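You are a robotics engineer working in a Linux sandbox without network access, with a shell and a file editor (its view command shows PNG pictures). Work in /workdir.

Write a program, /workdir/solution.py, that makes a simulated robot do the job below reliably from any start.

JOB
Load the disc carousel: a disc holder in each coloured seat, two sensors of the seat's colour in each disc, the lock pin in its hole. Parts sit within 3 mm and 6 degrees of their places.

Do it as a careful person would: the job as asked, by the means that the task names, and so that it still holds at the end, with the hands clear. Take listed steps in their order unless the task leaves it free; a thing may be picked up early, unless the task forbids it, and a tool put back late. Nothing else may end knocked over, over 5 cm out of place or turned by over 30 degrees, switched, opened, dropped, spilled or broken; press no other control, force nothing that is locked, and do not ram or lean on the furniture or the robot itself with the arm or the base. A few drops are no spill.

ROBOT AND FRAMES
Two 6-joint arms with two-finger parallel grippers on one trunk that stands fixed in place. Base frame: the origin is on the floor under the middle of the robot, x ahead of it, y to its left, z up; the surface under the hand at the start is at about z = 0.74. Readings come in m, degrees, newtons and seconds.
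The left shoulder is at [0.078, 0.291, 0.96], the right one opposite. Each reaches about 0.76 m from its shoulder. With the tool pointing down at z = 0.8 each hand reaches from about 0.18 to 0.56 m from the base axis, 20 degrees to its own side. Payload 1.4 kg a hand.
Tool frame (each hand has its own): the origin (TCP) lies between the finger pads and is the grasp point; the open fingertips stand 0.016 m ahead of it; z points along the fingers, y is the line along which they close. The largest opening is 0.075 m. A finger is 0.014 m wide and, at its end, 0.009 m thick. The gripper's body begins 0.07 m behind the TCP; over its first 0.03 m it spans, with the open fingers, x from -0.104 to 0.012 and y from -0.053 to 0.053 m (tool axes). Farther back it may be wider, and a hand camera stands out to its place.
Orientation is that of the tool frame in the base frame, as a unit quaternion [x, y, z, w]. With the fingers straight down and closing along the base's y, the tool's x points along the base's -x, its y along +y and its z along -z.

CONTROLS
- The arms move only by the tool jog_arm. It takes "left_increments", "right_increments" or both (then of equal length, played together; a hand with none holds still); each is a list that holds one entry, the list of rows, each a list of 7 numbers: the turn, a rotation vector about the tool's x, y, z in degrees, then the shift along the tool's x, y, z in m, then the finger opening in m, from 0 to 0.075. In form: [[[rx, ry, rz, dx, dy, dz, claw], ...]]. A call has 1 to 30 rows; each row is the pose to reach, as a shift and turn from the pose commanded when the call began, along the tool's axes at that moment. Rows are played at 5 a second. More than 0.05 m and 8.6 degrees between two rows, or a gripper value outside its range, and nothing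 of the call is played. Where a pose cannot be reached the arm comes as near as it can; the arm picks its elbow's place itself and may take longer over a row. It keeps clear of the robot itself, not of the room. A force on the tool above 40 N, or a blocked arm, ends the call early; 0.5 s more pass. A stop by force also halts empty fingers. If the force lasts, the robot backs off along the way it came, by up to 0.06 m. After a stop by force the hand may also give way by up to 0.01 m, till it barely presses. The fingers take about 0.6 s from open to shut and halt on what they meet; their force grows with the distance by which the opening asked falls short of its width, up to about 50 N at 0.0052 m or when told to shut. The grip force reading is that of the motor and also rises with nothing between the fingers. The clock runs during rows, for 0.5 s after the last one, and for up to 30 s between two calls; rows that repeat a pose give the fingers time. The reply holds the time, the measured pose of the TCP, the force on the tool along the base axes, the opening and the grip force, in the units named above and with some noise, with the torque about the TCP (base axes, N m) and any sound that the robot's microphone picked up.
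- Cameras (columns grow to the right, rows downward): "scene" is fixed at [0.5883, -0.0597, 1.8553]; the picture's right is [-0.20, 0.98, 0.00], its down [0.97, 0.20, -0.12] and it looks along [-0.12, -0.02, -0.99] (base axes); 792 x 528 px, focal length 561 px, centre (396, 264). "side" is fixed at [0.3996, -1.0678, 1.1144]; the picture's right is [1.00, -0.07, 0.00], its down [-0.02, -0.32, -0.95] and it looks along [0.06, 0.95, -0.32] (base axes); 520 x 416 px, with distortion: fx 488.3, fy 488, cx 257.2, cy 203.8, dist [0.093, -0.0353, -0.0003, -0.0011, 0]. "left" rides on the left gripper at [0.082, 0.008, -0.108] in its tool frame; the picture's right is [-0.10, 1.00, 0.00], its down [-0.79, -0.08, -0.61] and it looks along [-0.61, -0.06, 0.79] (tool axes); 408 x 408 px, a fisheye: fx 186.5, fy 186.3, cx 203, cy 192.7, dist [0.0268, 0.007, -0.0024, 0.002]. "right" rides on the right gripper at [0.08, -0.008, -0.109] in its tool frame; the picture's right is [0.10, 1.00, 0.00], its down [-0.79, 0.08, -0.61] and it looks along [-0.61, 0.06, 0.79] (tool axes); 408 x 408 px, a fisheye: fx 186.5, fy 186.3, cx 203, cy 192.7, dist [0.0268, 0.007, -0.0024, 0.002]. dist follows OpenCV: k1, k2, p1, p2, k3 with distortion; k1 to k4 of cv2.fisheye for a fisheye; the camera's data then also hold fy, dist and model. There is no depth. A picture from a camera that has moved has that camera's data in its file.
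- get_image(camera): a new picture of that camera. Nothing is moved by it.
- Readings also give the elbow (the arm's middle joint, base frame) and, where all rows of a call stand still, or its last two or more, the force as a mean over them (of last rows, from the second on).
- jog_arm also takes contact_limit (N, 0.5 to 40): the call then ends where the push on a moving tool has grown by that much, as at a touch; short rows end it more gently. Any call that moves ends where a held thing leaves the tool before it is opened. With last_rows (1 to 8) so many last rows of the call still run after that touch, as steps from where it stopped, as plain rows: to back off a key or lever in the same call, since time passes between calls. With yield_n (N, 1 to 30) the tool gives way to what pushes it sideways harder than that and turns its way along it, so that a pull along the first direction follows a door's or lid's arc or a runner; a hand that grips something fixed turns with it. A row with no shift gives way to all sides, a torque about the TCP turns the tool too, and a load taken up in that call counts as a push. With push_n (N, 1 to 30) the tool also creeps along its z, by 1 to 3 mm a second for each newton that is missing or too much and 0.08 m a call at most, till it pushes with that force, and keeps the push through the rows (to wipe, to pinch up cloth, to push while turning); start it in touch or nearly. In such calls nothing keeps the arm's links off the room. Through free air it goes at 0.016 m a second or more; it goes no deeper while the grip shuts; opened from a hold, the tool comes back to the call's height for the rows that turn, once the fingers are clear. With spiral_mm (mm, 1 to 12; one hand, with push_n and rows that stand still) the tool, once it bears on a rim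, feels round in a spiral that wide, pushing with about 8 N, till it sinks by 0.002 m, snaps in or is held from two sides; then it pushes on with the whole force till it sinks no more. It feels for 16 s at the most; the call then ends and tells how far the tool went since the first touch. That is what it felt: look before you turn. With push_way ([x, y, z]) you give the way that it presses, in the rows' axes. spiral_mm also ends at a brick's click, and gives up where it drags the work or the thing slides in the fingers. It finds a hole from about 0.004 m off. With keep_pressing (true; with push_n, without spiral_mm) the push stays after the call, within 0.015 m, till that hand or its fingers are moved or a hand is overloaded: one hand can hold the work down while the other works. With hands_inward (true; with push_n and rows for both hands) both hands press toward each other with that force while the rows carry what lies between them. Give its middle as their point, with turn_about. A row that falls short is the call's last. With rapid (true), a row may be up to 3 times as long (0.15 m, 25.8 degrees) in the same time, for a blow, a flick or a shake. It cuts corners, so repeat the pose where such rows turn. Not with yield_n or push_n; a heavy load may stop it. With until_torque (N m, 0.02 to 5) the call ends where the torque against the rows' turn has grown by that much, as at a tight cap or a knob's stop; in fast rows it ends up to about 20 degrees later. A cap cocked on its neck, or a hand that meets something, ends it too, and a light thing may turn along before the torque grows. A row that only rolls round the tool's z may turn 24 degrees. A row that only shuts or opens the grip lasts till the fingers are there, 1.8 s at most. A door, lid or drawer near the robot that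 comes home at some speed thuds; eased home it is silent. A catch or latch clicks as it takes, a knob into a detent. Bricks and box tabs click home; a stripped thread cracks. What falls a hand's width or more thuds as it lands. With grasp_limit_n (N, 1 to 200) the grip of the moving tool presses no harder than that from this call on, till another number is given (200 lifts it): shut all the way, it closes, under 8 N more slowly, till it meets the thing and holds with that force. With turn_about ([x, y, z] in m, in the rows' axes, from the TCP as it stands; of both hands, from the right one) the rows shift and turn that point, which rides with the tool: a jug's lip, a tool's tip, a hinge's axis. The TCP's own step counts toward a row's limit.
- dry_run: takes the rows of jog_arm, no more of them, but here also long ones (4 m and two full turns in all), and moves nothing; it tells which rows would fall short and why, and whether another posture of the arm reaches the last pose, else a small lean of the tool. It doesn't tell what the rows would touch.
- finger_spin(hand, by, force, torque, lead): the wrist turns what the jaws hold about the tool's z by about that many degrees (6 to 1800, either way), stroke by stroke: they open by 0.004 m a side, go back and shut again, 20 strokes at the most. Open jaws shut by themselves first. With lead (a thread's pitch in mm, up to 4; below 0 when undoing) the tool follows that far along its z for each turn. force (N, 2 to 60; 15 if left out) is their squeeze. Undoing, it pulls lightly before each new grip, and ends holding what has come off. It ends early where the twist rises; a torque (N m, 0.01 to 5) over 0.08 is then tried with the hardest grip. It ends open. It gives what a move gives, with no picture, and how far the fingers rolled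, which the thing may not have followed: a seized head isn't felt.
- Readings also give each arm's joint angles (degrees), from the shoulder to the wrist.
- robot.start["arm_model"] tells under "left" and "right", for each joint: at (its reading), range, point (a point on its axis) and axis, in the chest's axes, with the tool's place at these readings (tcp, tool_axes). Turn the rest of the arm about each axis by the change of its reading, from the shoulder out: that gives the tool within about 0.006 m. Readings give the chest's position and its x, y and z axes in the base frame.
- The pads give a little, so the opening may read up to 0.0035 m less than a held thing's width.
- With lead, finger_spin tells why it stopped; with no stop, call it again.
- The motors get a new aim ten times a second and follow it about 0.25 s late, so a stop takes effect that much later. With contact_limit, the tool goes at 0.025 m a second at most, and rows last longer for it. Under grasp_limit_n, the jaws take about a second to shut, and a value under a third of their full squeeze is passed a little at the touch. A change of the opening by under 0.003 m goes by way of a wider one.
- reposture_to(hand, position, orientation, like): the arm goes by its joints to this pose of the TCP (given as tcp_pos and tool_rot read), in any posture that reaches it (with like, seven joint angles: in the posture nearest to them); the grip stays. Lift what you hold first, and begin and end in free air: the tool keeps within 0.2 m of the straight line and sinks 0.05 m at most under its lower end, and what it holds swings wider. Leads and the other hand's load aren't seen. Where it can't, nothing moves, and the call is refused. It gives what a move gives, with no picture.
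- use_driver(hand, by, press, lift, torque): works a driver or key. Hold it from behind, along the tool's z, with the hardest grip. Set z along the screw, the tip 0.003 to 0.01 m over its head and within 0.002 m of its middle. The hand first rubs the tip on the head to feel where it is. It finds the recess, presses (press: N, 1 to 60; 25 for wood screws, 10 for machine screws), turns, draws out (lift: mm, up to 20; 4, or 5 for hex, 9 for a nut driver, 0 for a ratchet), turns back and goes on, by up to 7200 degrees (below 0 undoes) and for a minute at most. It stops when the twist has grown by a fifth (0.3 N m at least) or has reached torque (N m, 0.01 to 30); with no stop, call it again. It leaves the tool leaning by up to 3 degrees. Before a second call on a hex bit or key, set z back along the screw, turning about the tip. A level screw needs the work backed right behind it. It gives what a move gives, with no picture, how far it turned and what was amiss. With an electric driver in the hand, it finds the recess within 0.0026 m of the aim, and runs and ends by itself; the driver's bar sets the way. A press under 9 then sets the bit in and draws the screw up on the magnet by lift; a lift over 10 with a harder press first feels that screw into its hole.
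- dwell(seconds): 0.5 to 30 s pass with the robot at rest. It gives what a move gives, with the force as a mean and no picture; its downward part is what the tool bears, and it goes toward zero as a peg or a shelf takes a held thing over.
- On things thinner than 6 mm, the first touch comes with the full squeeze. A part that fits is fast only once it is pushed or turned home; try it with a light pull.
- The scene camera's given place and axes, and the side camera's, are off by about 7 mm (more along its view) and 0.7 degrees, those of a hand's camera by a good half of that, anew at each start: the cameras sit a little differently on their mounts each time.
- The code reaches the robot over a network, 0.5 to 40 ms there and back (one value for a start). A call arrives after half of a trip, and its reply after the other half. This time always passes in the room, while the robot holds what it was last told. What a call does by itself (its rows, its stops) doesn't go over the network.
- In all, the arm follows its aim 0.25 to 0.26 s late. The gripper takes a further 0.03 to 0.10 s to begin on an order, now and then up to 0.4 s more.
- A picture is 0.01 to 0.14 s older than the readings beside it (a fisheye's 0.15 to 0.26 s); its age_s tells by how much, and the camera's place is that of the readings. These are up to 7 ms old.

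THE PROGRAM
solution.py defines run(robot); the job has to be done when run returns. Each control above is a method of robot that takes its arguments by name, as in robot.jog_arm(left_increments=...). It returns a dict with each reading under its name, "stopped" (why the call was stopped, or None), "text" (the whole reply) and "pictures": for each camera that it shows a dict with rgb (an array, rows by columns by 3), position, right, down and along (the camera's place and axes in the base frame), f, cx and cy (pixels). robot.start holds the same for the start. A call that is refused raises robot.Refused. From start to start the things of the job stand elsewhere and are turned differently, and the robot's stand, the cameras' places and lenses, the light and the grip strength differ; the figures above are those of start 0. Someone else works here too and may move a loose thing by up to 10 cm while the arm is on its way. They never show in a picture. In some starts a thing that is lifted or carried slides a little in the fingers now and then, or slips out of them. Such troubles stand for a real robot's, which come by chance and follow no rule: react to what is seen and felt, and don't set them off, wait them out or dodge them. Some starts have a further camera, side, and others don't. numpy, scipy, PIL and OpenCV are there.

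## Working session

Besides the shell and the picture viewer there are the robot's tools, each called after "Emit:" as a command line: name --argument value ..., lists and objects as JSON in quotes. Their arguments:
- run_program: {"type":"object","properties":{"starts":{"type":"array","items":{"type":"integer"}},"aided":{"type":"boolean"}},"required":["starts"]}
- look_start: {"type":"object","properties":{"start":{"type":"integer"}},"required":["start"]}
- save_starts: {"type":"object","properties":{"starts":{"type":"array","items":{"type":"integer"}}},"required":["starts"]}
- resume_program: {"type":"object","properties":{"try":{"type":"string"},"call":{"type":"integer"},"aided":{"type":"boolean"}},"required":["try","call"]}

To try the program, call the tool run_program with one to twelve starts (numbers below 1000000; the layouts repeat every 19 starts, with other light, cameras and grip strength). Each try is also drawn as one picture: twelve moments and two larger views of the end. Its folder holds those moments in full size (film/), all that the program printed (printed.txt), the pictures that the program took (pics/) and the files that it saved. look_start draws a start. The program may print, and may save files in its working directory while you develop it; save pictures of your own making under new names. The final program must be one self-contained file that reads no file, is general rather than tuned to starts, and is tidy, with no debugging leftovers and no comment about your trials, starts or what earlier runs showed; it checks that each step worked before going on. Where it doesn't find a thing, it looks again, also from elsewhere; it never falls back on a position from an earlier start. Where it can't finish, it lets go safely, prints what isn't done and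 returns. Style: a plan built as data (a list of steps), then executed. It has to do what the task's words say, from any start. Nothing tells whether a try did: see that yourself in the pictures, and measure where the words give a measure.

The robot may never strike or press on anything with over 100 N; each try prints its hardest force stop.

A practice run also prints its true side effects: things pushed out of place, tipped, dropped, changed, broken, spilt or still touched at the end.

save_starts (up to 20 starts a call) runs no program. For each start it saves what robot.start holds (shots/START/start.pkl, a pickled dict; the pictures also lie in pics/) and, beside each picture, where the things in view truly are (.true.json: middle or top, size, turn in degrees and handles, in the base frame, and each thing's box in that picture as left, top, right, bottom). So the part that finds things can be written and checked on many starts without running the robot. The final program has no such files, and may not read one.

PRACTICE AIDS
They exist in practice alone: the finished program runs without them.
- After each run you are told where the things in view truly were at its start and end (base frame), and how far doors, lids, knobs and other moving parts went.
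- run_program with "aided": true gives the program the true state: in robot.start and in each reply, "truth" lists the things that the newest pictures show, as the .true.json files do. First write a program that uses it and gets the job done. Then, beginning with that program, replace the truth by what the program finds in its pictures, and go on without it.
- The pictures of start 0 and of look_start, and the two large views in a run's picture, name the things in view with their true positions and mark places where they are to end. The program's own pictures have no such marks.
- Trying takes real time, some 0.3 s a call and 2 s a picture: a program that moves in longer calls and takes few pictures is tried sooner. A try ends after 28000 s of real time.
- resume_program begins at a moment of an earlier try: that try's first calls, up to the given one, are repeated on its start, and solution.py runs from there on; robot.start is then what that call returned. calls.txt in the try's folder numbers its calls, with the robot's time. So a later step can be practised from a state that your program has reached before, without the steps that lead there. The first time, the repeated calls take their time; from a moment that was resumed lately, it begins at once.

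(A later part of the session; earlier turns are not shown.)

View /workdir/tmp/a.png

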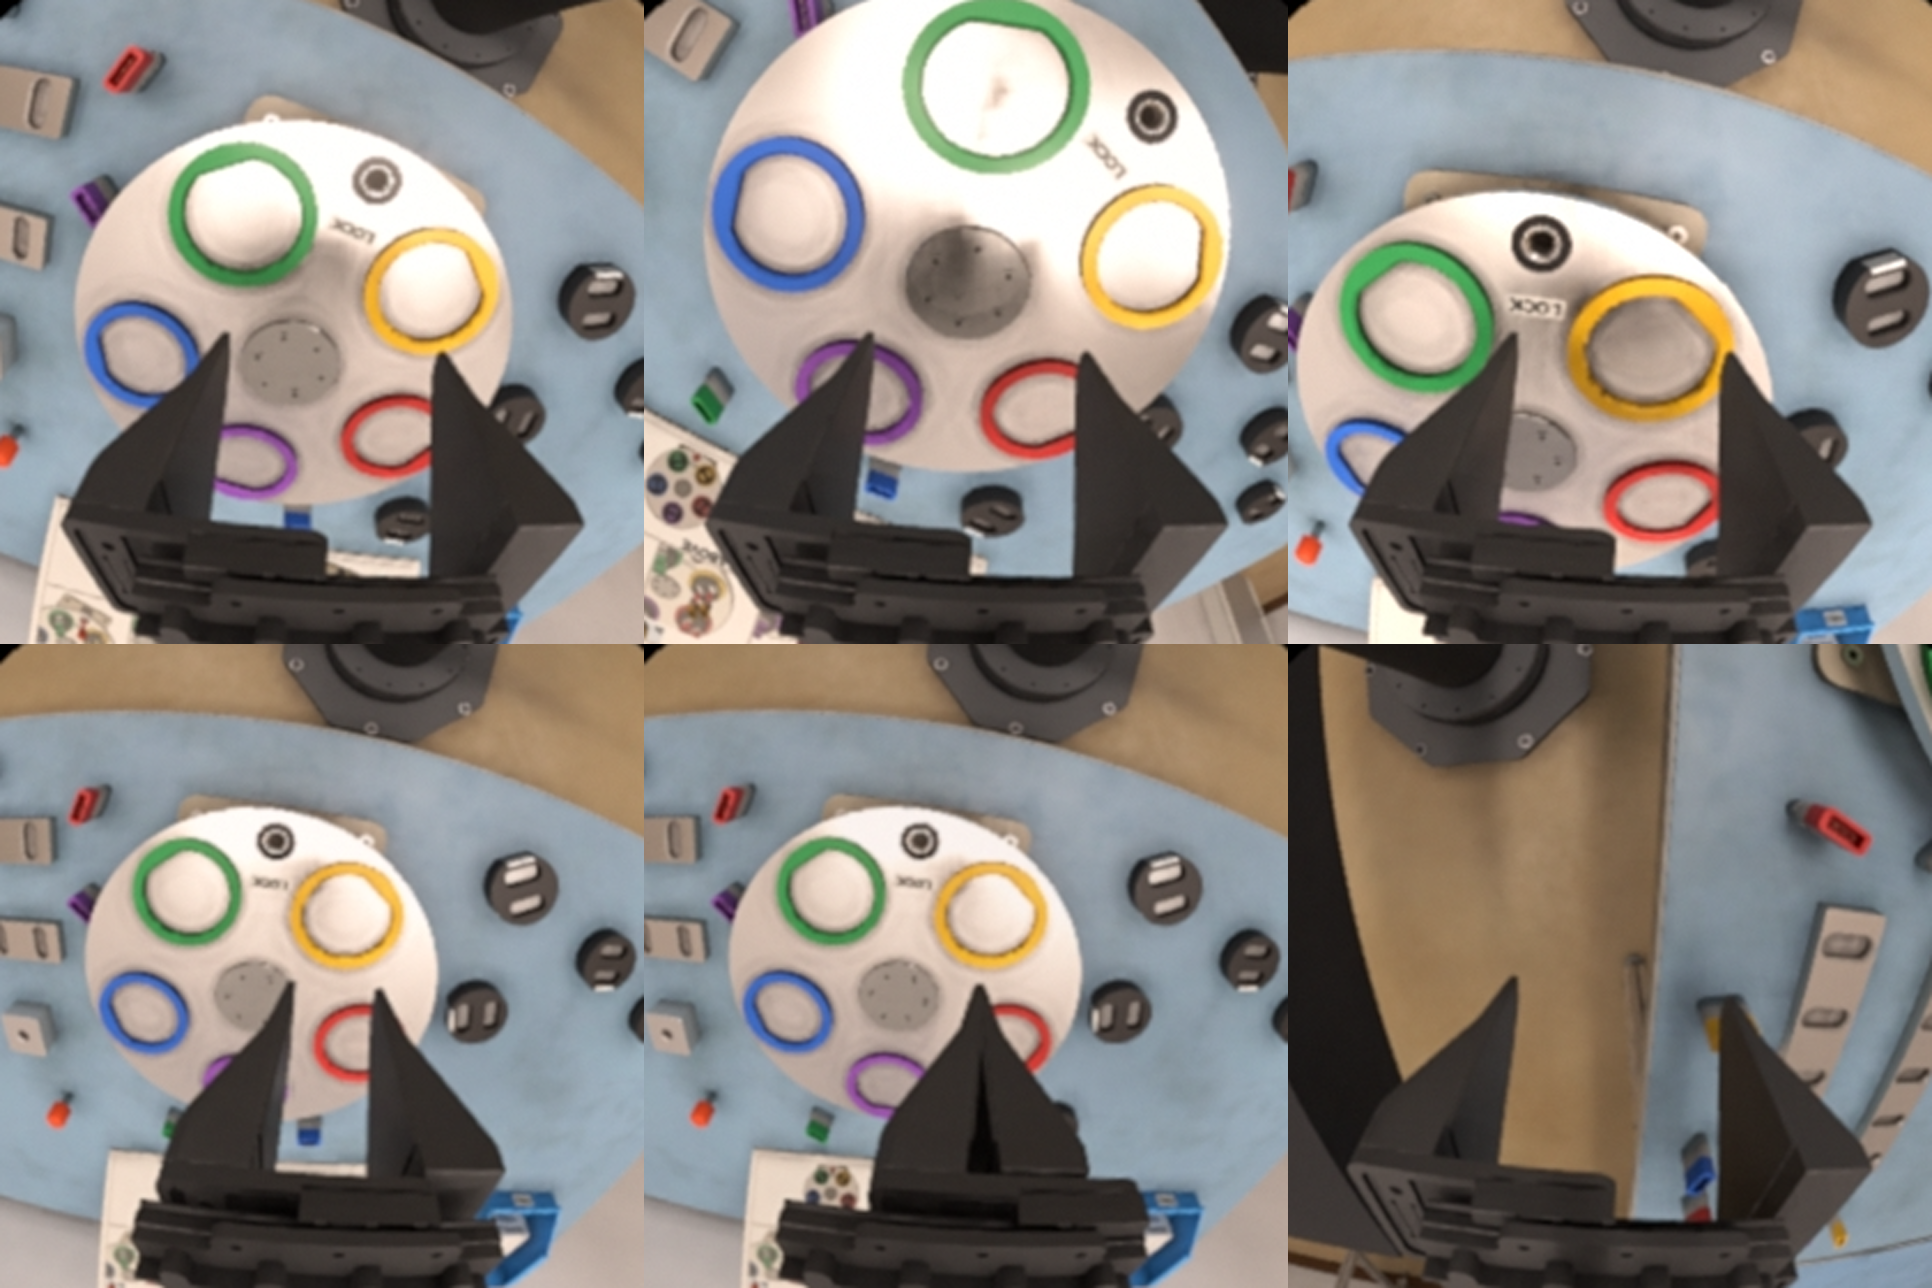

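```bash
cd /workdir; mkdir -p dev; cat > dev/kin0.py <<'EOF'
import numpy as np
from scipy.spatial.transform import Rotation as Rot
J=[0,1,3,4,5,6]
def rot(a,t):
    x,y,z=a;K=np.array([[0,-z,y],[z,0,-x],[-y,x,0]])
    return np.eye(3)+np.sin(t)*K+(1-np.cos(t))*K@K
class Kin:
    def __init__(s,start,side):
        m=start['arm_model'][side];c=np.array(start['chest position'])
        s.q0=np.radians(m['at'])[J];s.rng=np.radians(m['range'])[J]
        s.pt=np.array(m['point'])[J]+c;s.ax=np.array(m['axis'])[J];s.ax/=np.linalg.norm(s.ax,axis=1)[:,None]
        s.T0=np.eye(4);s.T0[:3,:3]=Rot.from_matrix(np.array(m['tool_axes']).T).as_matrix();s.T0[:3,3]=np.array(m['tcp'])+c
    def fk(s,q,full=False):
        R=np.eye(3);p=np.zeros(3);P=[];A=[]
        for i in range(6):
            P.append(R@s.pt[i]+p);A.append(R@s.ax[i])
            r=rot(s.ax[i],q[i]-s.q0[i]);p=p+R@(s.pt[i]-r@s.pt[i]);R=R@r
        T=np.eye(4);T[:3,:3]=R;T[:3,3]=p;T=T@s.T0
        return (T,np.array(P),np.array(A)) if full else T
EOF
python3 -c "
import sys;sys.path.insert(0,'dev')
from kin0 import *
import pickle
np.set_printoptions(precision=4,suppress=True,linewidth=200)
L=pickle.load(open('runs/002_start0/log.pkl','rb'))
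for side in ['right','left']:
  K=Kin(L[0][2],side)
  T,P,A=K.fk(np.radians([0,0,90,90,90,0]),True);print(T,P,A,sep='\n')
  last=None
  for n,kw,r,t in L:
    if side+'_increments' in kw and n=='jog_arm':
        q=np.radians(r[side+'_joint angles'])[J];T=K.fk(q)
        if last is None or np.abs(q-last).max()>0.03: print(np.degrees(q),r[side+'_tcp_pos'],((T[:3,3]-r[side+'_tcp_pos'])*1000).round(1),Rot.from_matrix(T[:3,:3]@Rot.from_quat(r[side+'_tool_rot']).as_matrix().T).as_rotvec(degrees=True).round(2))
        last=q
print(L[2][2]['truth'])
"
```

```text
[[-1.      0.0001  0.0001  0.2809]
 [ 0.0001  1.     -0.0001 -0.3001]
 [-0.0001 -0.0001 -1.      1.0437]
 [ 0.      0.      0.      1.    ]]
[[ 0.0599 -0.3     0.9191]
 [ 0.0799 -0.2999  0.96  ]
 [ 0.0799 -0.3     1.224 ]
 [ 0.3249 -0.3     1.284 ]
 [ 0.3644 -0.3     1.21  ]
 [ 0.3248 -0.3     1.1747]]
[[ 0.      0.      1.    ]
 [ 0.      1.      0.    ]
 [ 0.      1.      0.    ]
 [ 0.      1.     -0.    ]
 [-1.      0.0001 -0.0001]
 [ 0.     -0.0001 -1.    ]]
[16.  33.  75.  71.8 90.1 -4.1] [0.4192, -0.2008, 0.9227] [-0.5  0.  -0.4] [-0.1   0.11 -0.06]
[25.9 41.4 70.1 68.8 90.   5.5] [0.4177, -0.1219, 0.8842] [-0.3  0.1 -0.2] [0.02 0.06 0.11]
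[ 24.9  58.2  44.2  77.   90.  -15.1] [0.4792, -0.1186, 0.8644] [-0.3  0.4 -0. ] [0.02 0.1  0.12]
[ 26.7  70.3  21.   88.   90.1 -41.1] [0.5059, -0.1084, 0.8629] [ 0.2  0.  -0.1] [-0.06 -0.04 -0.03]
[24.4 45.3 70.2 64.8 90.  55.5] [0.4351, -0.0902, 0.8541] [-0.1  0.1  0.1] [ 0.03 -0.01 -0.  ]
[30.8 41.9 80.5 57.8 90.  23.3] [0.3891, -0.0832, 0.8358] [ 0.4 -0.2 -0.1] [ 0.03 -0.05 -0.07]
[30.9 38.5 62.3 80.1 90.  23.2] [0.3872, -0.0838, 0.9402] [ 0.2 -0.1 -0.2] [-0.06 -0.12  0.01]
[-16.1  -1.6 125.4  55.9  90.   -4.1] [0.2579, -0.3603, 0.8969] [-0.1 -0.2  0. ] [-0.05  0.05 -0.07]
[ -6.7   6.8 136.5  35.9  89.9  -2.9] [0.2634, -0.3261, 0.8208] [ 0.   0.2 -0.1] [ 0.03 -0.01 -0.02]
[-18.9   0.3 144.7  34.9  89.9  74. ] [0.2626, -0.3242, 0.8173] [-0.5 -0.1  0.1] [-0.02  0.12  0.09]
[-29.3  -9.  114.6  75.   90.  -17.4] [0.2161, -0.4028, 0.9726] [-0.2  0.1  0.2] [0.01 0.09 0.03]
[[-1.     -0.      0.      0.2809]
 [-0.      1.      0.0001  0.3   ]
 [-0.      0.0001 -1.      1.0437]
 [ 0.      0.      0.      1.    ]]
[[0.0599 0.3    0.9191]
 [0.0799 0.3    0.96  ]
 [0.0798 0.3    1.224 ]
 [0.3249 0.3    1.284 ]
 [0.3644 0.3    1.21  ]
 [0.3249 0.3    1.1747]]
[[ 0.      0.     -1.    ]
 [ 0.      1.      0.    ]
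 [ 0.      1.     -0.    ]
 [ 0.      1.     -0.    ]
 [ 1.     -0.      0.0001]
 [-0.     -0.0001  1.    ]]
[26.4  7.3 97.6 74.8 90.  26.3] [0.2909, 0.1635, 0.9762] [-0.   0.1  0.2] [0.1  0.07 0.13]
[-19.2   5.9  98.3  75.7  90.4 -18.9] [0.2986, 0.3993, 0.9803] [0.1 0.2 0.1] [ 0.07  0.04 -0.04]
[35.4 54.  37.7 86.  89.9 17.1] [0.4173, 0.0301, 0.9263] [ 0.1 -0.3 -0.1] [-0.08 -0.06  0.  ]
[38.6 58.8 33.3 85.5 89.9 10.6] [0.4144, 0.0066, 0.9061] [-0.4  0.  -0.2] [0.06 0.02 0.02]
[38.6 60.4 30.6 85.1 89.9 10.6] [0.421, 0.001, 0.9037] [ 0.1  0.  -0.2] [0.02 0.04 0.02]
[38.6 60.8 30.8 85.2 89.9  6.7] [0.4216, 0.0046, 0.8998] [-0.2 -0.1 -0.2] [ 0.07  0.04 -0.07]
[ 42.6  40.4  69.   70.6  89.8 110.2] [0.3681, -0.0404, 0.8956] [0.1 0.  0.5] [-0.02 -0.06  0.03]
[49.4 53.2 48.9 76.6 90.  57.8] [0.3347, -0.0781, 0.8847] [-0.1  0.4  0. ] [0.1  0.03 0.03]
[ 58.9 -17.  138.2  57.6  90.1 106.4] [0.1281, 0.1064, 0.8966] [-0.4 -0.1  0.2] [-0.07  0.06 -0.14]
[ 58.9 -16.1 141.6  52.9  90.1 106.5] [0.1277, 0.1072, 0.8803] [-0.3 -0.3 -0. ] [-0.1  -0.   -0.04]
[ 69.9 -26.3 141.2  64.7  90.1 117.5] [0.0831, 0.1244, 0.9079] [-0.3  0.3 -0.2] [0.03 0.05 0.06]
[{'name': 'disc holder', 'centre': [0.4, 0.18, 0.75], 'size': [0.058, 0.054, 0.02], 'yaw': 104.0, 'tilt': 0, 'foot_top_z': [0.74, 0.76]}, {'name': 'green-top sensor', 'centre': [0.673, -0.194, 0.758], 'size': [0.028, 0.011, 0.036], 'yaw': -121.0, 'tilt': 0, 'foot_top_z': [0.74, 0.776]}, {'name': 'green-top sensor', 'centre': [0.59, -0.457, 0.758], 'size': [0.028, 0.011, 0.036], 'yaw': 131.0, 'tilt': 0, 'foot_top_z': [0.74, 0.776]}, {'name': 'disc holder', 'centre': [0.365, 0.068, 0.75], 'size': [0.058, 0.054, 0.02], 'yaw': -58.0, 'tilt': 0, 'foot_top_z': [0.74, 0.76]}, {'name': 'blue-top sensor', 'centre': [0.652, -0.051, 0.758], 'size': [0.028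, 0.011, 0.036], 'yaw': 102.0, 'tilt': 0, 'foot_top_z': [0.74, 0.776]}, {'name': 'blue-top sensor', 'centre': [0.325, -0.481, 0.758], 'size': [0.028, 0.011, 0.036], 'yaw': 67.0, 'tilt': 0, 'foot_top_z': [0.74, 0.776]}, {'name': 'disc holder', 'centre': [0.447, 0.285, 0.75], 'size': [0.058, 0.054, 0.02], 'yaw': -76.0, 'tilt': 0, 'foot_top_z': [0.74, 0.76]}, {'name': 'purple-top sensor', 'centre': [0.431, -0.261, 0.758], 'size': [0.028, 0.011, 0.036], 'yaw': -131.0, 'tilt': 0, 'foot_top_z': [0.74, 0.776]}, {'name': 'purple-top sensor', 'centre': [0.437, -0.589, 0.758], 'size': [0.028, 0.011, 0.036], 'yaw': -29.0, 'tilt': 0, 'foot_top_z': [0.74, 0.776]}, {'name': 'disc holder', 'centre': [0.635, 0.056, 0.75], 'size': [0.058, 0.054, 0.02], 'yaw': 93.0, 'tilt': 0, 'foot_top_z': [0.74, 0.76]}, {'name': 'red-top sensor', 'centre': [0.354, -0.26, 0.758], 'size': [0.028, 0.011, 0.036], 'yaw': -22.0, 'tilt': 0, 'foot_top_z': [0.74, 0.776]}, {'name': 'red-top sensor', 'centre': [0.335, -0.546, 0.758], 'size': [0.028, 0.011, 0.036], 'yaw': 58.0, 'tilt': 0, 'foot_top_z': [0.74, 0.776]}, {'name': 'disc holder', 'centre': [0.482, 0.073, 0.75], 'size': [0.058, 0.054, 0.02], 'yaw': 17.0, 'tilt': 0, 'foot_top_z': [0.74, 0.76]}, {'name': 'yellow-top sensor', 'centre': [0.486, -0.598, 0.758], 'size': [0.028, 0.011, 0.036], 'yaw': -72.0, 'tilt': 0, 'foot_top_z': [0.74, 0.776]}, {'name': 'yellow-top sensor', 'centre': [0.324, -0.363, 0.758], 'size': [0.028, 0.011, 0.036], 'yaw': 8.0, 'tilt': 0, 'foot_top_z': [0.74, 0.776]}, {'name': 'lock pin', 'centre': [0.672, -0.33, 0.763], 'size': [0.023, 0.023, 0.046], 'yaw': -100.0, 'tilt': 0, 'foot_top_z': [0.74, 0.786]}]
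```

```bash
cd /workdir; cat > dev/cam0.py <<'EOF'
import numpy as np, cv2, pickle
from scipy.spatial.transform import Rotation as Rot
from scipy.optimize import least_squares
from scipy import ndimage
np.set_printoptions(precision=4,suppress=True,linewidth=200)
def sv(n,im): cv2.imwrite('/workdir/tmp/'+n,np.ascontiguousarray(im[...,::-1]) if im.ndim==3 else im)
def campose(p):
    T=np.eye(4);T[:3,:3]=Rot.from_matrix(np.c_[p['right'],p['down'],p['along']]).as_matrix();T[:3,3]=p['position'];return T
def proj(p,T,X):
    c=(X-T[:3,3])@T[:3,:3]
    if p.get('model')=='fisheye':
        r=np.hypot(c[...,0],c[...,1])+1e-12;t=np.arctan2(r,c[...,2]);k=p['dist'];t2=t*t
        s=t*(1+t2*(k[0]+t2*(k[1]+t2*(k[2]+t2*k[3]))))/r
        return np.stack([p['f']*s*c[...,0]+p['cx'],p['fy']*s*c[...,1]+p['cy']],-1)
    x=c[...,0]/c[...,2];y=c[...,1]/c[...,2]
    if p.get('model')=='radial':
        k1,k2,p1,p2,k3=p['dist'];r2=x*x+y*y;s=1+r2*(k1+r2*(k2+r2*k3))
        x,y=x*s+2*p1*x*y+p2*(r2+2*x*x),y*s+p1*(r2+2*y*y)+2*p2*x*y
        return np.stack([p['f']*x+p['cx'],p['fy']*y+p['cy']],-1)
    return np.stack([p['f']*x+p['cx']-.5,p['f']*y+p['cy']-.5],-1)
def ortho(p,T,c,z,half,res):
    g=np.arange(-half,half,res)+res/2
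    X=np.stack(np.broadcast_arrays(c[0]-g[:,None],c[1]-g[None,:],z),-1)
    uv=proj(p,T,X).astype(np.float32)
    return cv2.remap(p['rgb'],uv[...,0],uv[...,1],cv2.INTER_CUBIC)
def delta(T,x):
    D=T.copy();D[:3,:3]=Rot.from_rotvec(x[3:6]).as_matrix()@T[:3,:3];D[:3,3]+=x[:3];return D
EOF
python3 -c "
import sys;sys.path.insert(0,'dev')
from cam0 import *
L=pickle.load(open('runs/002_start0/log.pkl','rb'))
P=[L[0][2]['pictures']['scene'],L[0][2]['pictures']['side']]+[list(r['pictures'].values())[0] for n,kw,r,t in L if n=='get_image']
print(len(P))
ims=[ortho(p,campose(p),(0.48,-0.1),0.78,0.2,0.001) for p in [P[i] for i in [0,1,3,4,5,6,7,8,9,18,19,22]]]
sv('a.png',np.vstack([np.hstack(ims[4*k:4*k+4]) for k in range(3)]))
"
```

```text
27
```

View /workdir/tmp/a.png

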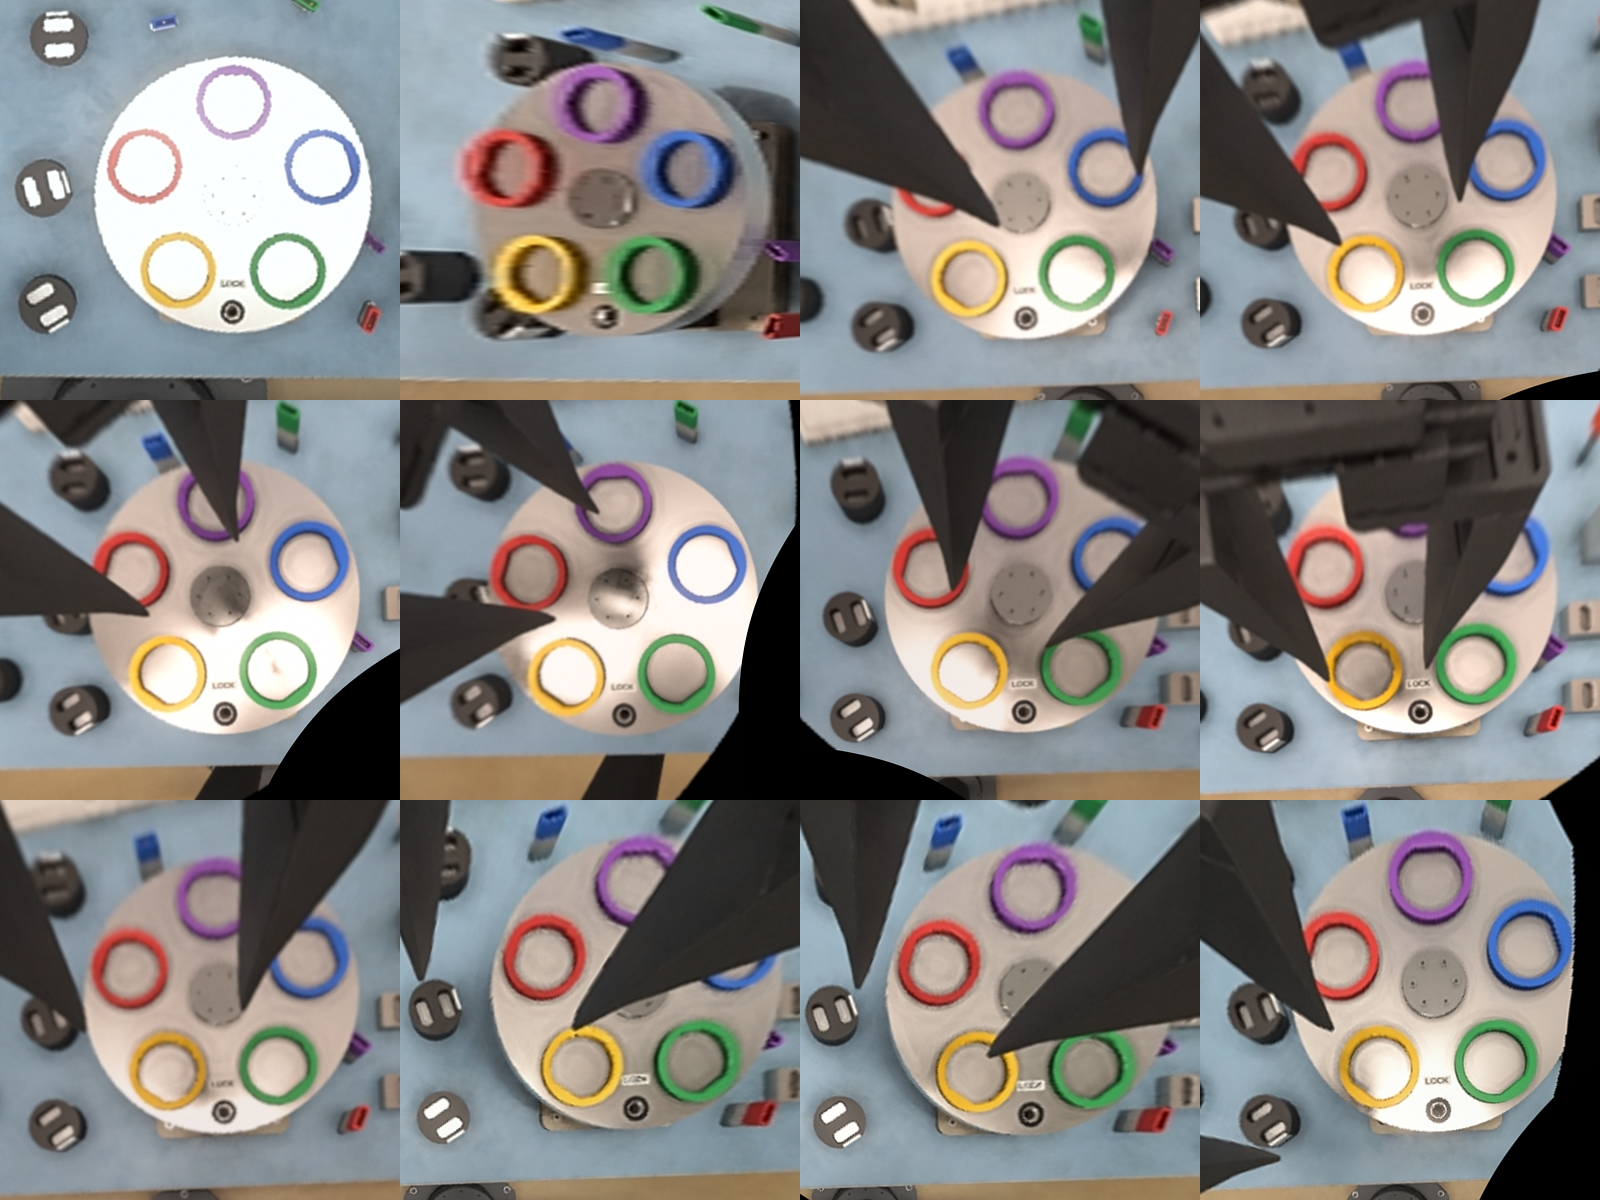

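```bash
cd /workdir; cat > dev/geo0.py <<'EOF'
from cam0 import *
HUE={'purple':285,'red':0,'yellow':45,'green':135,'blue':220}
COLS=['purple','red','yellow','green','blue']
RGB=np.array([[150,70,180],[210,55,55],[235,180,45],[55,150,75],[55,105,205]],float)
CH=RGB-RGB.mean(1,keepdims=True);CH/=np.linalg.norm(CH,axis=1)[:,None]
def rings(g,cam,n=48):
    Rs,Ro,Ri,h,fl,d=g
    out=[]
    a=(np.arange(n)+.5)*2*np.pi/n-np.pi
    for k in range(5):
        b=k*2*np.pi/5;c=Rs*np.array([np.cos(b),np.sin(b)])
        N=np.c_[np.cos(a+b),np.sin(a+b)]
        P=c+Ro*N
        out.append((P,N,np.full(n,k),np.zeros(n)))
        flat=np.abs(a)<0.42
        r=np.where(flat,fl/np.cos(a),Ri)
        P=c+r[:,None]*N;N2=-np.where(flat[:,None],np.array([np.cos(b),np.sin(b)]),N)
        keep=(np.abs(a)<0.35)|(np.abs(a)>0.6)
        out.append((P[keep],N2[keep],np.full(n,k)[keep],np.ones(n)[keep]))
    P,N,K,I=[np.concatenate(x) for x in zip(*out)]
    face=((cam[:2]-P)*N).sum(1)>0
    return np.c_[P,np.where(face,-d*I,h)],np.c_[N,0*K],K,I
def sample(im,uv):
    return cv2.remap(im,uv[...,0].astype(np.float32),uv[...,1].astype(np.float32),cv2.INTER_CUBIC,borderMode=cv2.BORDER_CONSTANT)
def normals(p,T,X,N):
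    uv=proj(p,T,X);t=proj(p,T,X+1e-4*np.cross([0,0,1],N))-uv;n=np.c_[t[:,1],-t[:,0]];n/=np.linalg.norm(n,axis=1)[:,None]
    o=proj(p,T,X+1e-4*N)-uv
    return uv,n*np.sign((n*o).sum(1))[:,None]
def measure(p,T,g,L):
    X,N,K,I=rings(g,T[:3,3]);uv,n=normals(p,T,X,N)
    s=np.arange(-L-2,L+2.01,0.25)
    pr=sample(p['rgb'].astype(np.float32),uv[:,None]+s[None,:,None]*n[:,None])
    v=(pr*CH[K][:,None]).sum(-1)
    gr=-ndimage.gaussian_filter1d(v,3,axis=1,order=1)*4
    gr2=gr.copy();gr2[:,:8]=-1e9;gr2[:,-8:]=-1e9
    j=gr2.argmax(1);i=np.arange(len(j));a,b,c=gr[i,j-1],gr[i,j],gr[i,j+1]
    off=s[j]+0.25*np.clip(0.5*(a-c)/(a-2*b+c-1e-9),-1,1)
    ok=(b>6)&(b>=a)&(b>=c)&(pr[i,j+8].mean(1)>85)
    return ok,uv+off[:,None]*n,n
def fit(p,T,g,Ls=(8,8,5,5,3,2,2)):
    for L in Ls:
        ok,m,n=measure(p,T,g,L);X=rings(g,T[:3,3])[0][ok]
        r=least_squares(lambda x:np.r_[((proj(p,delta(T,x),X)-m[ok])*n[ok]).sum(1),x[:3]/0.02,x[3:]/0.05],np.zeros(6),loss='cauchy',f_scale=L/5)
        T=delta(T,r.x)
    return T,ok.sum(),np.median(np.abs(r.fun))
def coarse(p,T,g):
    im=ortho(p,T,(0,0),0.003,0.2,0.002).astype(np.float32)
    ch=im-im.mean(-1,keepdims=True);mag=np.linalg.norm(ch,axis=-1)+1e-6
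    gg=np.arange(-0.14,0.14,0.002)+0.001;sc=0
    for k in range(5):
        b=k*2*np.pi/5;m=((ch@CH[k]/mag>0.93)&(mag>35)).astype(np.float32)
        t=np.exp(-0.5*((np.hypot(-gg[:,None]-g[0]*np.cos(b),-gg[None]-g[0]*np.sin(b))-0.034)/0.004)**2).astype(np.float32)
        sc=sc+cv2.matchTemplate(m,t,cv2.TM_CCORR)
    i,j=np.unravel_index(sc.argmax(),sc.shape)
    T=T.copy();T[0,3]+=(i-30)*0.002;T[1,3]+=(j-30)*0.002
    return T
def draw(p,T,X,s=3,col=(255,0,255),im=None):
    if im is None: im=cv2.resize(p['rgb'],None,fx=s,fy=s,interpolation=cv2.INTER_CUBIC)
    for u in (proj(p,T,X)+.5)*s-.5:
        if np.abs(u).max()<5000: cv2.circle(im,(int(round(u[0]*16)),int(round(u[1]*16))),14,col,-1,cv2.LINE_AA,4)
    return im
if __name__=='__main__':
    L=pickle.load(open('runs/002_start0/log.pkl','rb'))
    P=[L[0][2]['pictures']['scene'],L[0][2]['pictures']['side']]+[list(r['pictures'].values())[0] for n,kw,r,t in L if n=='get_image']
    P=[P[i] for i in [0,1,3,4,5,6,7,8,9,18,19,22,23]]
    g=np.array([0.094,0.037,0.030,0.005,0.026,0.0])
    Ts=[]
    for p in P:
        T=campose(p);T[:3,3]-=[0.483,-0.13,0.78];T0=T;T=coarse(p,T,g);T,n,e=fit(p,T,g);Ts.append(T)
    for it in range(4):
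        M=[measure(p,T,g,2) for p,T in zip(P,Ts)]
        def res(x):
            gg=np.r_[g[0],g[1:]+x[:5]]
            return np.concatenate([((proj(p,delta(T,x[5+6*i:11+6*i]),rings(gg,T[:3,3])[0][ok])-m[ok])*n[ok]).sum(1) for i,(p,T,(ok,m,n)) in enumerate(zip(P,Ts,M))])
        r=least_squares(res,np.zeros(5+6*len(P)),loss='cauchy',f_scale=0.3,x_scale=0.001,max_nfev=10)
        g=np.r_[g[0],g[1:]+r.x[:5]];Ts=[delta(T,r.x[5+6*i:11+6*i]) for i,T in enumerate(Ts)]
        print(g*1000,np.median(np.abs(r.fun)))
    for p,T in zip(P,Ts):
        T0=campose(p);T0[:3,3]-=[0.483,-0.13,0.78]
        print((T[:3,3]-T0[:3,3])*1000,Rot.from_matrix(T[:3,:3]@T0[:3,:3].T).as_rotvec(degrees=True))
    pickle.dump((P,Ts,g),open('tmp/g.pkl','wb'))
    sv('a.png',np.hstack([draw(P[i],Ts[i],rings(g,Ts[i][:3,3])[0],4)[80:1100,300:1250] for i in (4,7)]))
EOF
PYTHONPATH=dev python3 dev/geo0.py
```

```text
Traceback (most recent call last):
  File "/workdir/dev/geo0.py", line 1, in <module>
    from cam0 import *
  File "/workdir/dev/cam0.py", line 1, in <module>
    import numpy as np, cv2, pickle
ModuleNotFoundError: No module named 'cv2'
```

View /workdir/tmp/a.png

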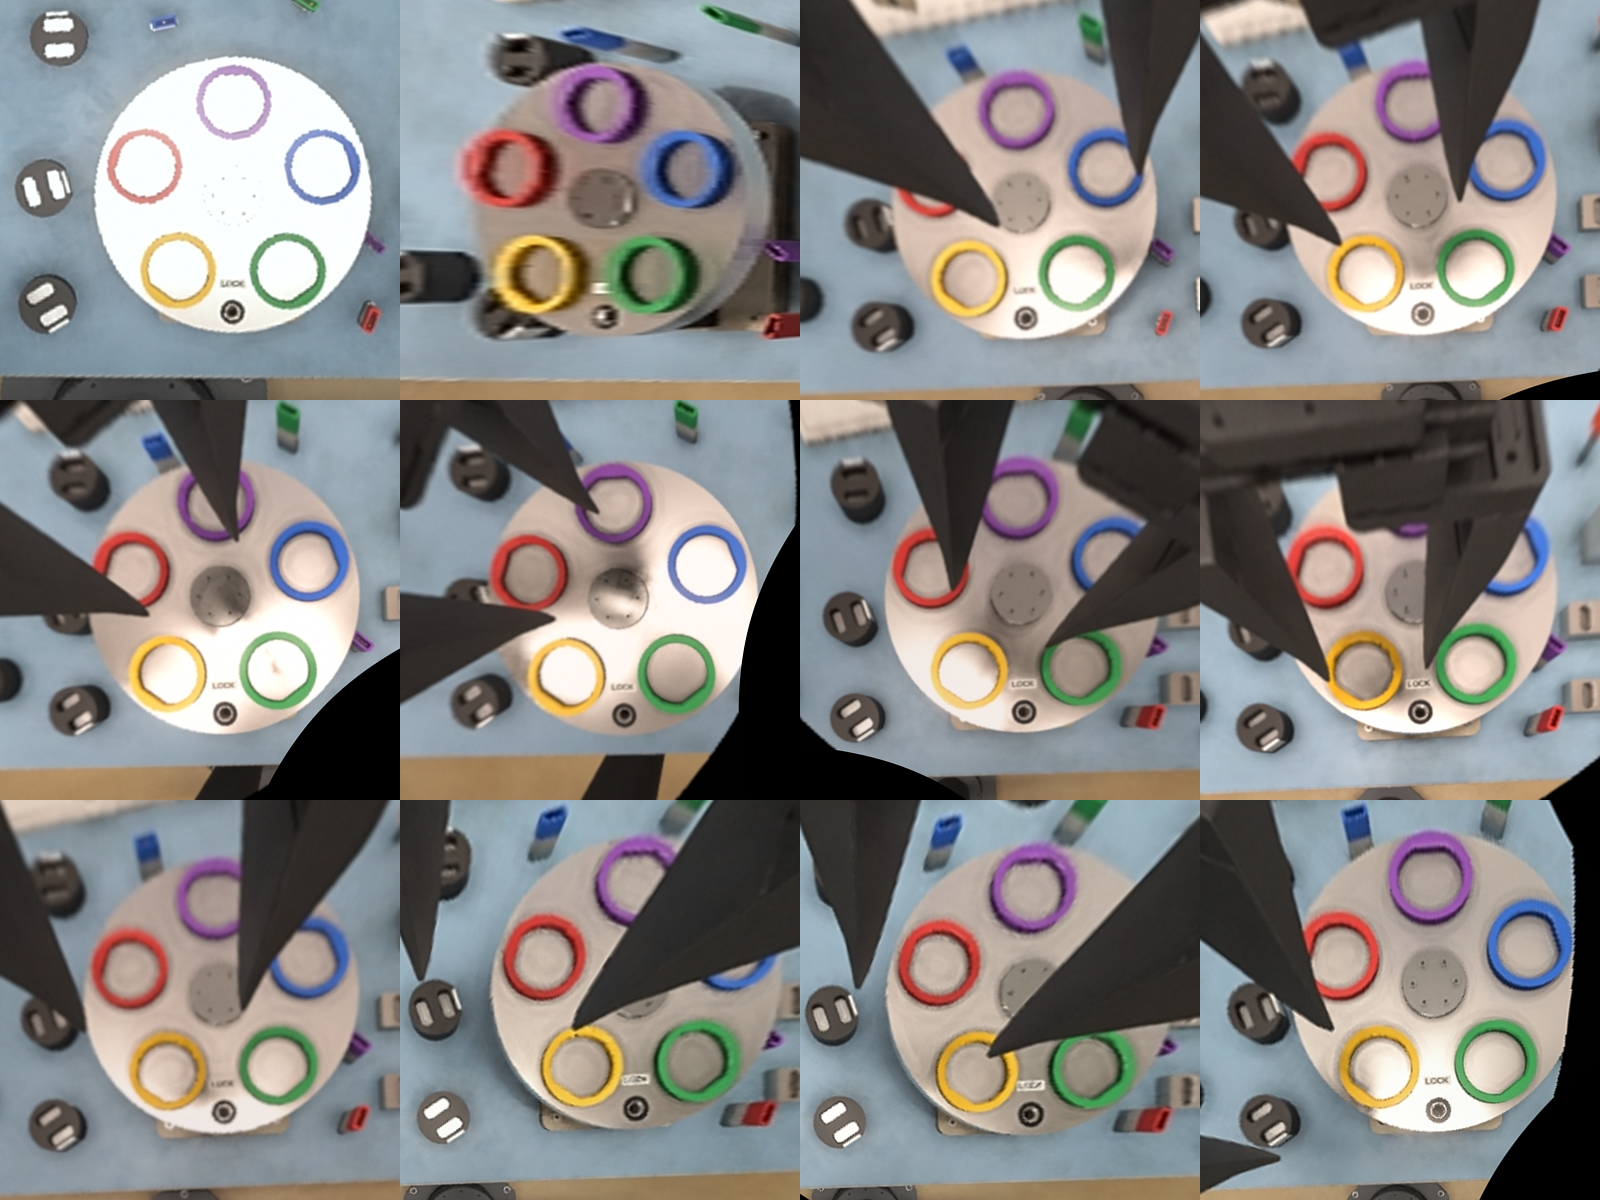

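```bash
cd /workdir; python3 dev/geo0.py
```

```text
[94.     37.9578 30.7448  2.6051 27.2394  1.3826] 0.13958974343313957
[94.     37.9752 30.7565  2.545  27.2375  1.4314] 0.13754641082734562
[94.     37.9764 30.7555  2.5373 27.236   1.4379] 0.13617647467157296
[94.     37.9777 30.7552  2.5288 27.2367  1.4438] 0.13594690802238152
[ -5.178  -10.6262  12.4075] [ 0.7921 -0.2313  0.2313]
[  3.7871 -31.0159   0.0484] [-0.0797 -0.4288  0.2677]
[ -3.4101 -15.113    0.5953] [ 1.877  -0.2765 -2.2486]
[ -2.631  -13.511    0.3292] [ 1.6819  0.1825 -2.292 ]
[ -2.054  -13.7307  -2.0098] [ 1.7318  0.2583 -2.0775]
[ -0.49   -18.2058  -3.3215] [ 1.9098  0.2278 -2.437 ]
[-0.1006 -9.037   2.0951] [ 1.41    0.3467 -1.9508]
[ -1.6465 -11.5522   0.2499] [ 1.5647  0.6063 -2.4418]
[ -1.9515 -10.3548   1.9582] [ 1.5069  0.296  -2.3861]
[13.4707  1.5172  0.8044] [ 1.0999  2.7623 -2.3306]
[14.2383 -3.3548 -1.2302] [ 0.9642  2.102  -2.0152]
[ 6.5661  5.7057 -5.4153] [ 1.0116  2.6163 -2.4212]
[13.8258  0.4876 -2.8463] [ 1.4816  2.1358 -2.2701]
```

View /workdir/tmp/a.png

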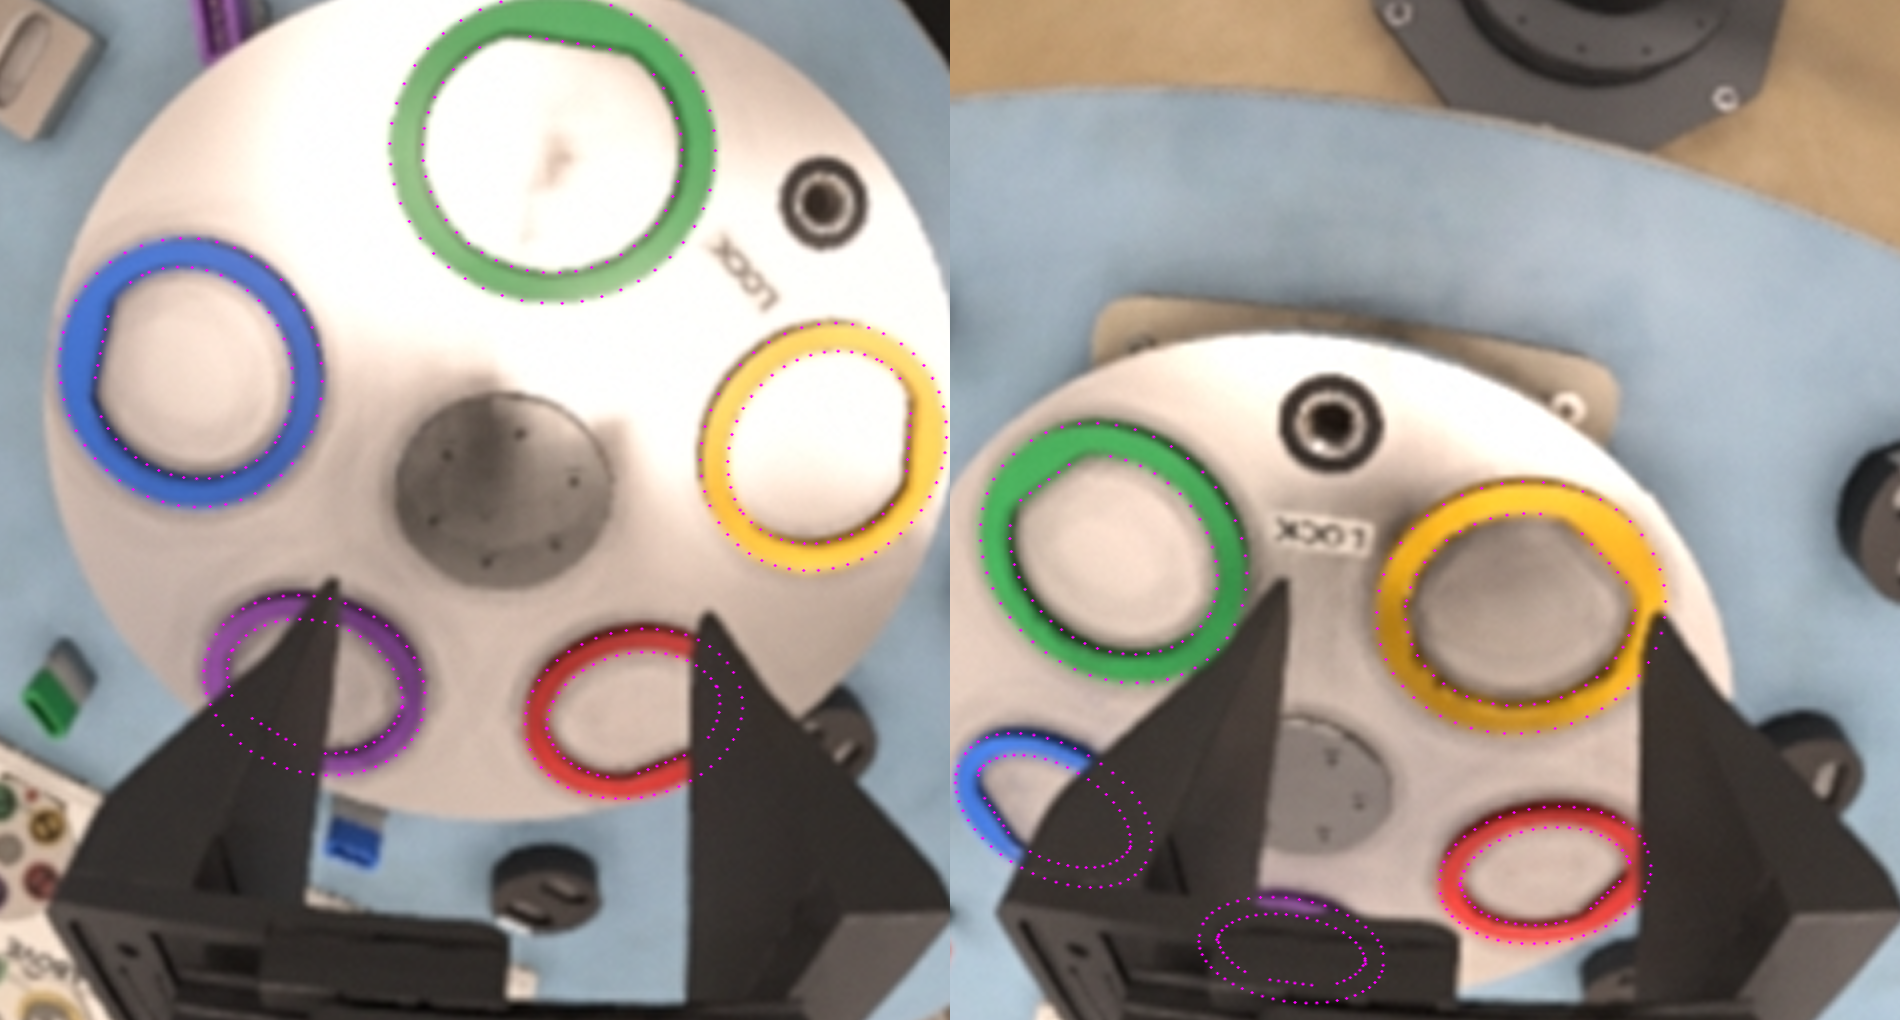

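```bash
cd /workdir; cat > dev/base1.py <<'EOF'
import numpy as np, pickle, time
from scipy.spatial.transform import Rotation as Rot
np.set_printoptions(precision=4,suppress=True,linewidth=200)
JOINTS=[0,1,3,4,5,6]
def turn(a,t):
    x,y,z=a;K=np.array([[0,-z,y],[z,0,-x],[-y,x,0]])
    t=np.asarray(t,float)[...,None,None]
    return np.eye(3)+np.sin(t)*K+(1-np.cos(t))*K@K
EX,EY,EZ=np.eye(3)
def pose(R,p):
    T=np.eye(4);T[:3,:3]=R;T[:3,3]=p;return T
def tool(p,yaw=0,tilt=0,lean=0):
    return pose(turn(EZ,np.radians(yaw))@turn(EY,-np.radians(tilt))@turn(EX,np.radians(lean))@np.diag([-1.,1,-1]),p)
class Kin:
    REF=np.radians([0,0,90,90,90,0])
    def __init__(s,start,side):
        m=start['arm_model'][side];c=np.array(start['chest position'])
        s.q0=np.radians(m['at'])[JOINTS];s.lim=np.radians(m['range'])[JOINTS]
        s.pt=np.array(m['point'])[JOINTS]+c;s.ax=np.array(m['axis'])[JOINTS];s.ax/=np.linalg.norm(s.ax,axis=1)[:,None]
        s.T0=pose(Rot.from_matrix(np.array(m['tool_axes']).T).as_matrix(),np.array(m['tcp'])+c)
        s.T0,s.pt,s.ax=s.fk(s.REF,True);s.q0=s.REF
        s.sign=np.sign([s.ax[0,2],s.ax[1,1],s.ax[2,1],s.ax[3,1],s.ax[4,0],s.ax[5,2]])
    def fk(s,q,full=False):
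        R=np.eye(3);p=np.zeros(3);P=[];A=[]
        for i in range(6):
            P.append(R@s.pt[i]+p);A.append(R@s.ax[i])
            r=turn(s.ax[i],q[i]-s.q0[i]);p=p+R@(s.pt[i]-r@s.pt[i]);R=R@r
        T=pose(R,p)@s.T0
        return (T,np.array(P),np.array(A)) if full else T
    def ik(s,T):
        D=T[...,:3,:3]@s.T0[:3,:3].T
        W0=np.array([s.pt[5,0],s.pt[5,1],s.pt[4,2]])
        W=T[...,:3,3]-D@(s.T0[:3,3]-W0)-s.pt[0]
        a1=np.arctan2(W[...,1],W[...,0]);M=turn(EZ,-a1)@D
        a5=-np.arcsin(np.clip(M[...,1,2],-1,1));phi=np.arctan2(M[...,0,2],M[...,2,2]);a6=np.arctan2(M[...,1,0],M[...,1,1])
        cx=lambda v:v[...,0]-1j*v[...,2]
        w=np.hypot(W[...,0],W[...,1])-1j*W[...,2]-cx(s.pt[1]-s.pt[0])-cx(W0-s.pt[3])*np.exp(1j*phi)
        u,f=cx(s.pt[2]-s.pt[1]),cx(s.pt[3]-s.pt[2])
        c=(abs(w)**2-abs(u)**2-abs(f)**2)/(2*abs(u)*abs(f))
        a3=np.arccos(np.clip(c,-1,1))-np.angle(f/u);a2=np.angle(w/(u+f*np.exp(1j*a3)))
        q=s.REF+s.sign*np.stack([a1,a2,a3,phi-a2-a3,a5,a6],-1)
        margin=np.minimum(q-s.lim[:,0],s.lim[:,1]-q).min(-1)
        return q,np.degrees(np.minimum(margin,np.where(c<1,np.arccos(np.clip(c,-1,1))-0.15,-1)))
LOG=[]
def call(robot,name,**kw):
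    t=time.time()
    r=getattr(robot,name)(**kw)
    LOG.append((name,kw,r,time.time()-t))
    return r
def notes(r): return [l for l in r['text'].split('\n') if not l.startswith(('left_','right_','chest','time','left joints','right joints'))]
class Arm:
    def __init__(s,robot,side):
        s.robot=robot;s.side=side;s.r=robot.start;s.kin=Kin(robot.start,side);s.cmd=s.T;s.w=0.075
    @property
    def T(s): return pose(Rot.from_quat(s.r[s.side+'_tool_rot']).as_matrix(),s.r[s.side+'_tcp_pos'])
    def play(s,Ts,w=None,**kw):
        if w is not None:s.w=w
        rows=[]
        for T in Ts:
            D=np.linalg.inv(s.cmd)@T
            rows.append([float(v) for v in [*Rot.from_matrix(D[:3,:3]).as_rotvec(degrees=True),*D[:3,3],s.w]])
        s.r=call(s.robot,'jog_arm',**{s.side+'_increments':[rows]},**kw);s.cmd=Ts[-1];s.show()
    def show(s):
        T=s.T;q=np.degrees(s.kin.ik(T)[0]-s.kin.ik(s.cmd)[0])
        print(s.side[0],s.r['time_s'],s.cmd[:3,3],'e',((T-s.cmd)[:3,3]*1000).round(1),'dq',q.round(2),'F',s.r[s.side+'_contact_force'],s.r['stopped'] or '',notes(s.r) or '')
    def go(s,T,hold=0,w=None):
        q0,_=s.kin.ik(s.cmd);q1,m=s.kin.ik(T)
        if m<1: print('unreachable',T[:3,3],m);return False
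        n=int(max(1,np.ceil(np.linalg.norm((T-s.cmd)[:3,3])/0.035),np.ceil(np.degrees(np.abs(q1-q0).sum())/12),np.ceil(Rot.from_matrix(T[:3,:3]@s.cmd[:3,:3].T).magnitude()/0.11)))
        Ts=[s.kin.fk(q0+(q1-q0)*k/n) for k in range(1,n)]+[T]*(1+hold)
        for i in range(0,len(Ts),30): s.play(Ts[i:i+30],w)
        return True
    def shift(s,d,n=1,hold=0,**kw):
        s.play([pose(s.cmd[:3,:3],s.cmd[:3,3]+np.array(d)*min(k/n,1)) for k in range(1,n+1+hold)],**kw)
    def dwell(s,t):
        s.r=call(s.robot,'dwell',seconds=t);s.show()
    def pic(s): return call(s.robot,'get_image',camera=s.side)['pictures'][s.side]
EOF
cat > dev/exp2.py <<'EOF'
def run(robot):
    LOG.append(('start',{},robot.start,0))
    try: body(robot)
    finally: pickle.dump(LOG,open('log.pkl','wb'))
def body(robot):
    L=Arm(robot,'left');R=Arm(robot,'right')
    rng=np.random.default_rng(0)
    L.go(tool([0.25,0.45,0.98],20))
    C=np.array([0.483,-0.13])
    for A,sy in ((R,-0.3),(L,0.3)):
        n=0
        while n<22:
            p=np.r_[C+rng.uniform([-0.12,-0.17],[0.12,0.17]),rng.uniform(0.87,0.94)]
            az=np.degrees(np.arctan2(p[1]-sy,p[0]-0.06))
            T=tool(p,az+rng.uniform(-100,100),rng.uniform(-10,35),rng.uniform(-8,8))
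            if A.kin.ik(T)[1]<4: continue
            cam=T[:3,3]+T[:3,:3]@[0.082,0,-0.108];d=np.r_[C,0.78]-cam
            if d@T[:3,:3]@[-0.3,0,0.95]/np.linalg.norm(d)<0.8: continue
            A.go(T,hold=2);A.pic();n+=1
        A.go(tool([0.25,sy*1.5,0.98],sy*60))
    R.go(tool([0.42,-0.2,0.9],20))
    for k in range(4): R.dwell(0.5)
    for k in range(3): R.dwell(2)
    R.shift([0,0,-0.04],2)
    for k in range(6): R.shift([0,0,0])
    R.shift([0.02,0,0],2)
    for k in range(3): R.shift([0,0,0],hold=10)
    for d in np.r_[np.eye(3),-np.eye(3)]:
        for k in range(4): R.shift(d*0.002,hold=1)
    R.go(tool([0.47,-0.13,0.9],20));R.pic()
    R.go(tool([0.46,-0.235,0.83],10),w=0);R.pic()
    R.shift([0,0,-0.05],10,contact_limit=5);R.pic()
    R.cmd=R.T
    R.shift([0,0,0],hold=5,push_n=8)
    R.cmd=R.T
    R.shift([-0.025,0.01,0],10,push_n=8);R.pic()
    R.cmd=R.T
    R.shift([0,0,0.08],4)
    R.go(tool([0.47,-0.13,0.9],20));R.pic()
    R.go(tool([0.25,-0.45,0.98],-20))
    call(robot,'get_image',camera='scene')
EOF
cat dev/base1.py dev/exp2.py > solution.py; cd dev; python3 -c "
from base1 import *
st=pickle.load(open('../shots/0/start.pkl','rb'))
for side in ['left','right']:
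    K=Kin(st,side)
    for q in [[10,30,70,60,80,40],[-40,50,50,20,110,-90]]:
        print(np.degrees(K.ik(K.fk(np.radians(q)))[0]))
"
```

```text
[10.0028 29.9989 70.0029 59.9953 79.9995 40.0024]
[-39.9966  49.9989  50.0008  20.0018 110.0071 -89.995 ]
[10.     29.9988 70.0033 59.9944 80.0004 39.9994]
[-39.9999  49.9988  50.0003  20.0042 110.0078 -89.9986]
```

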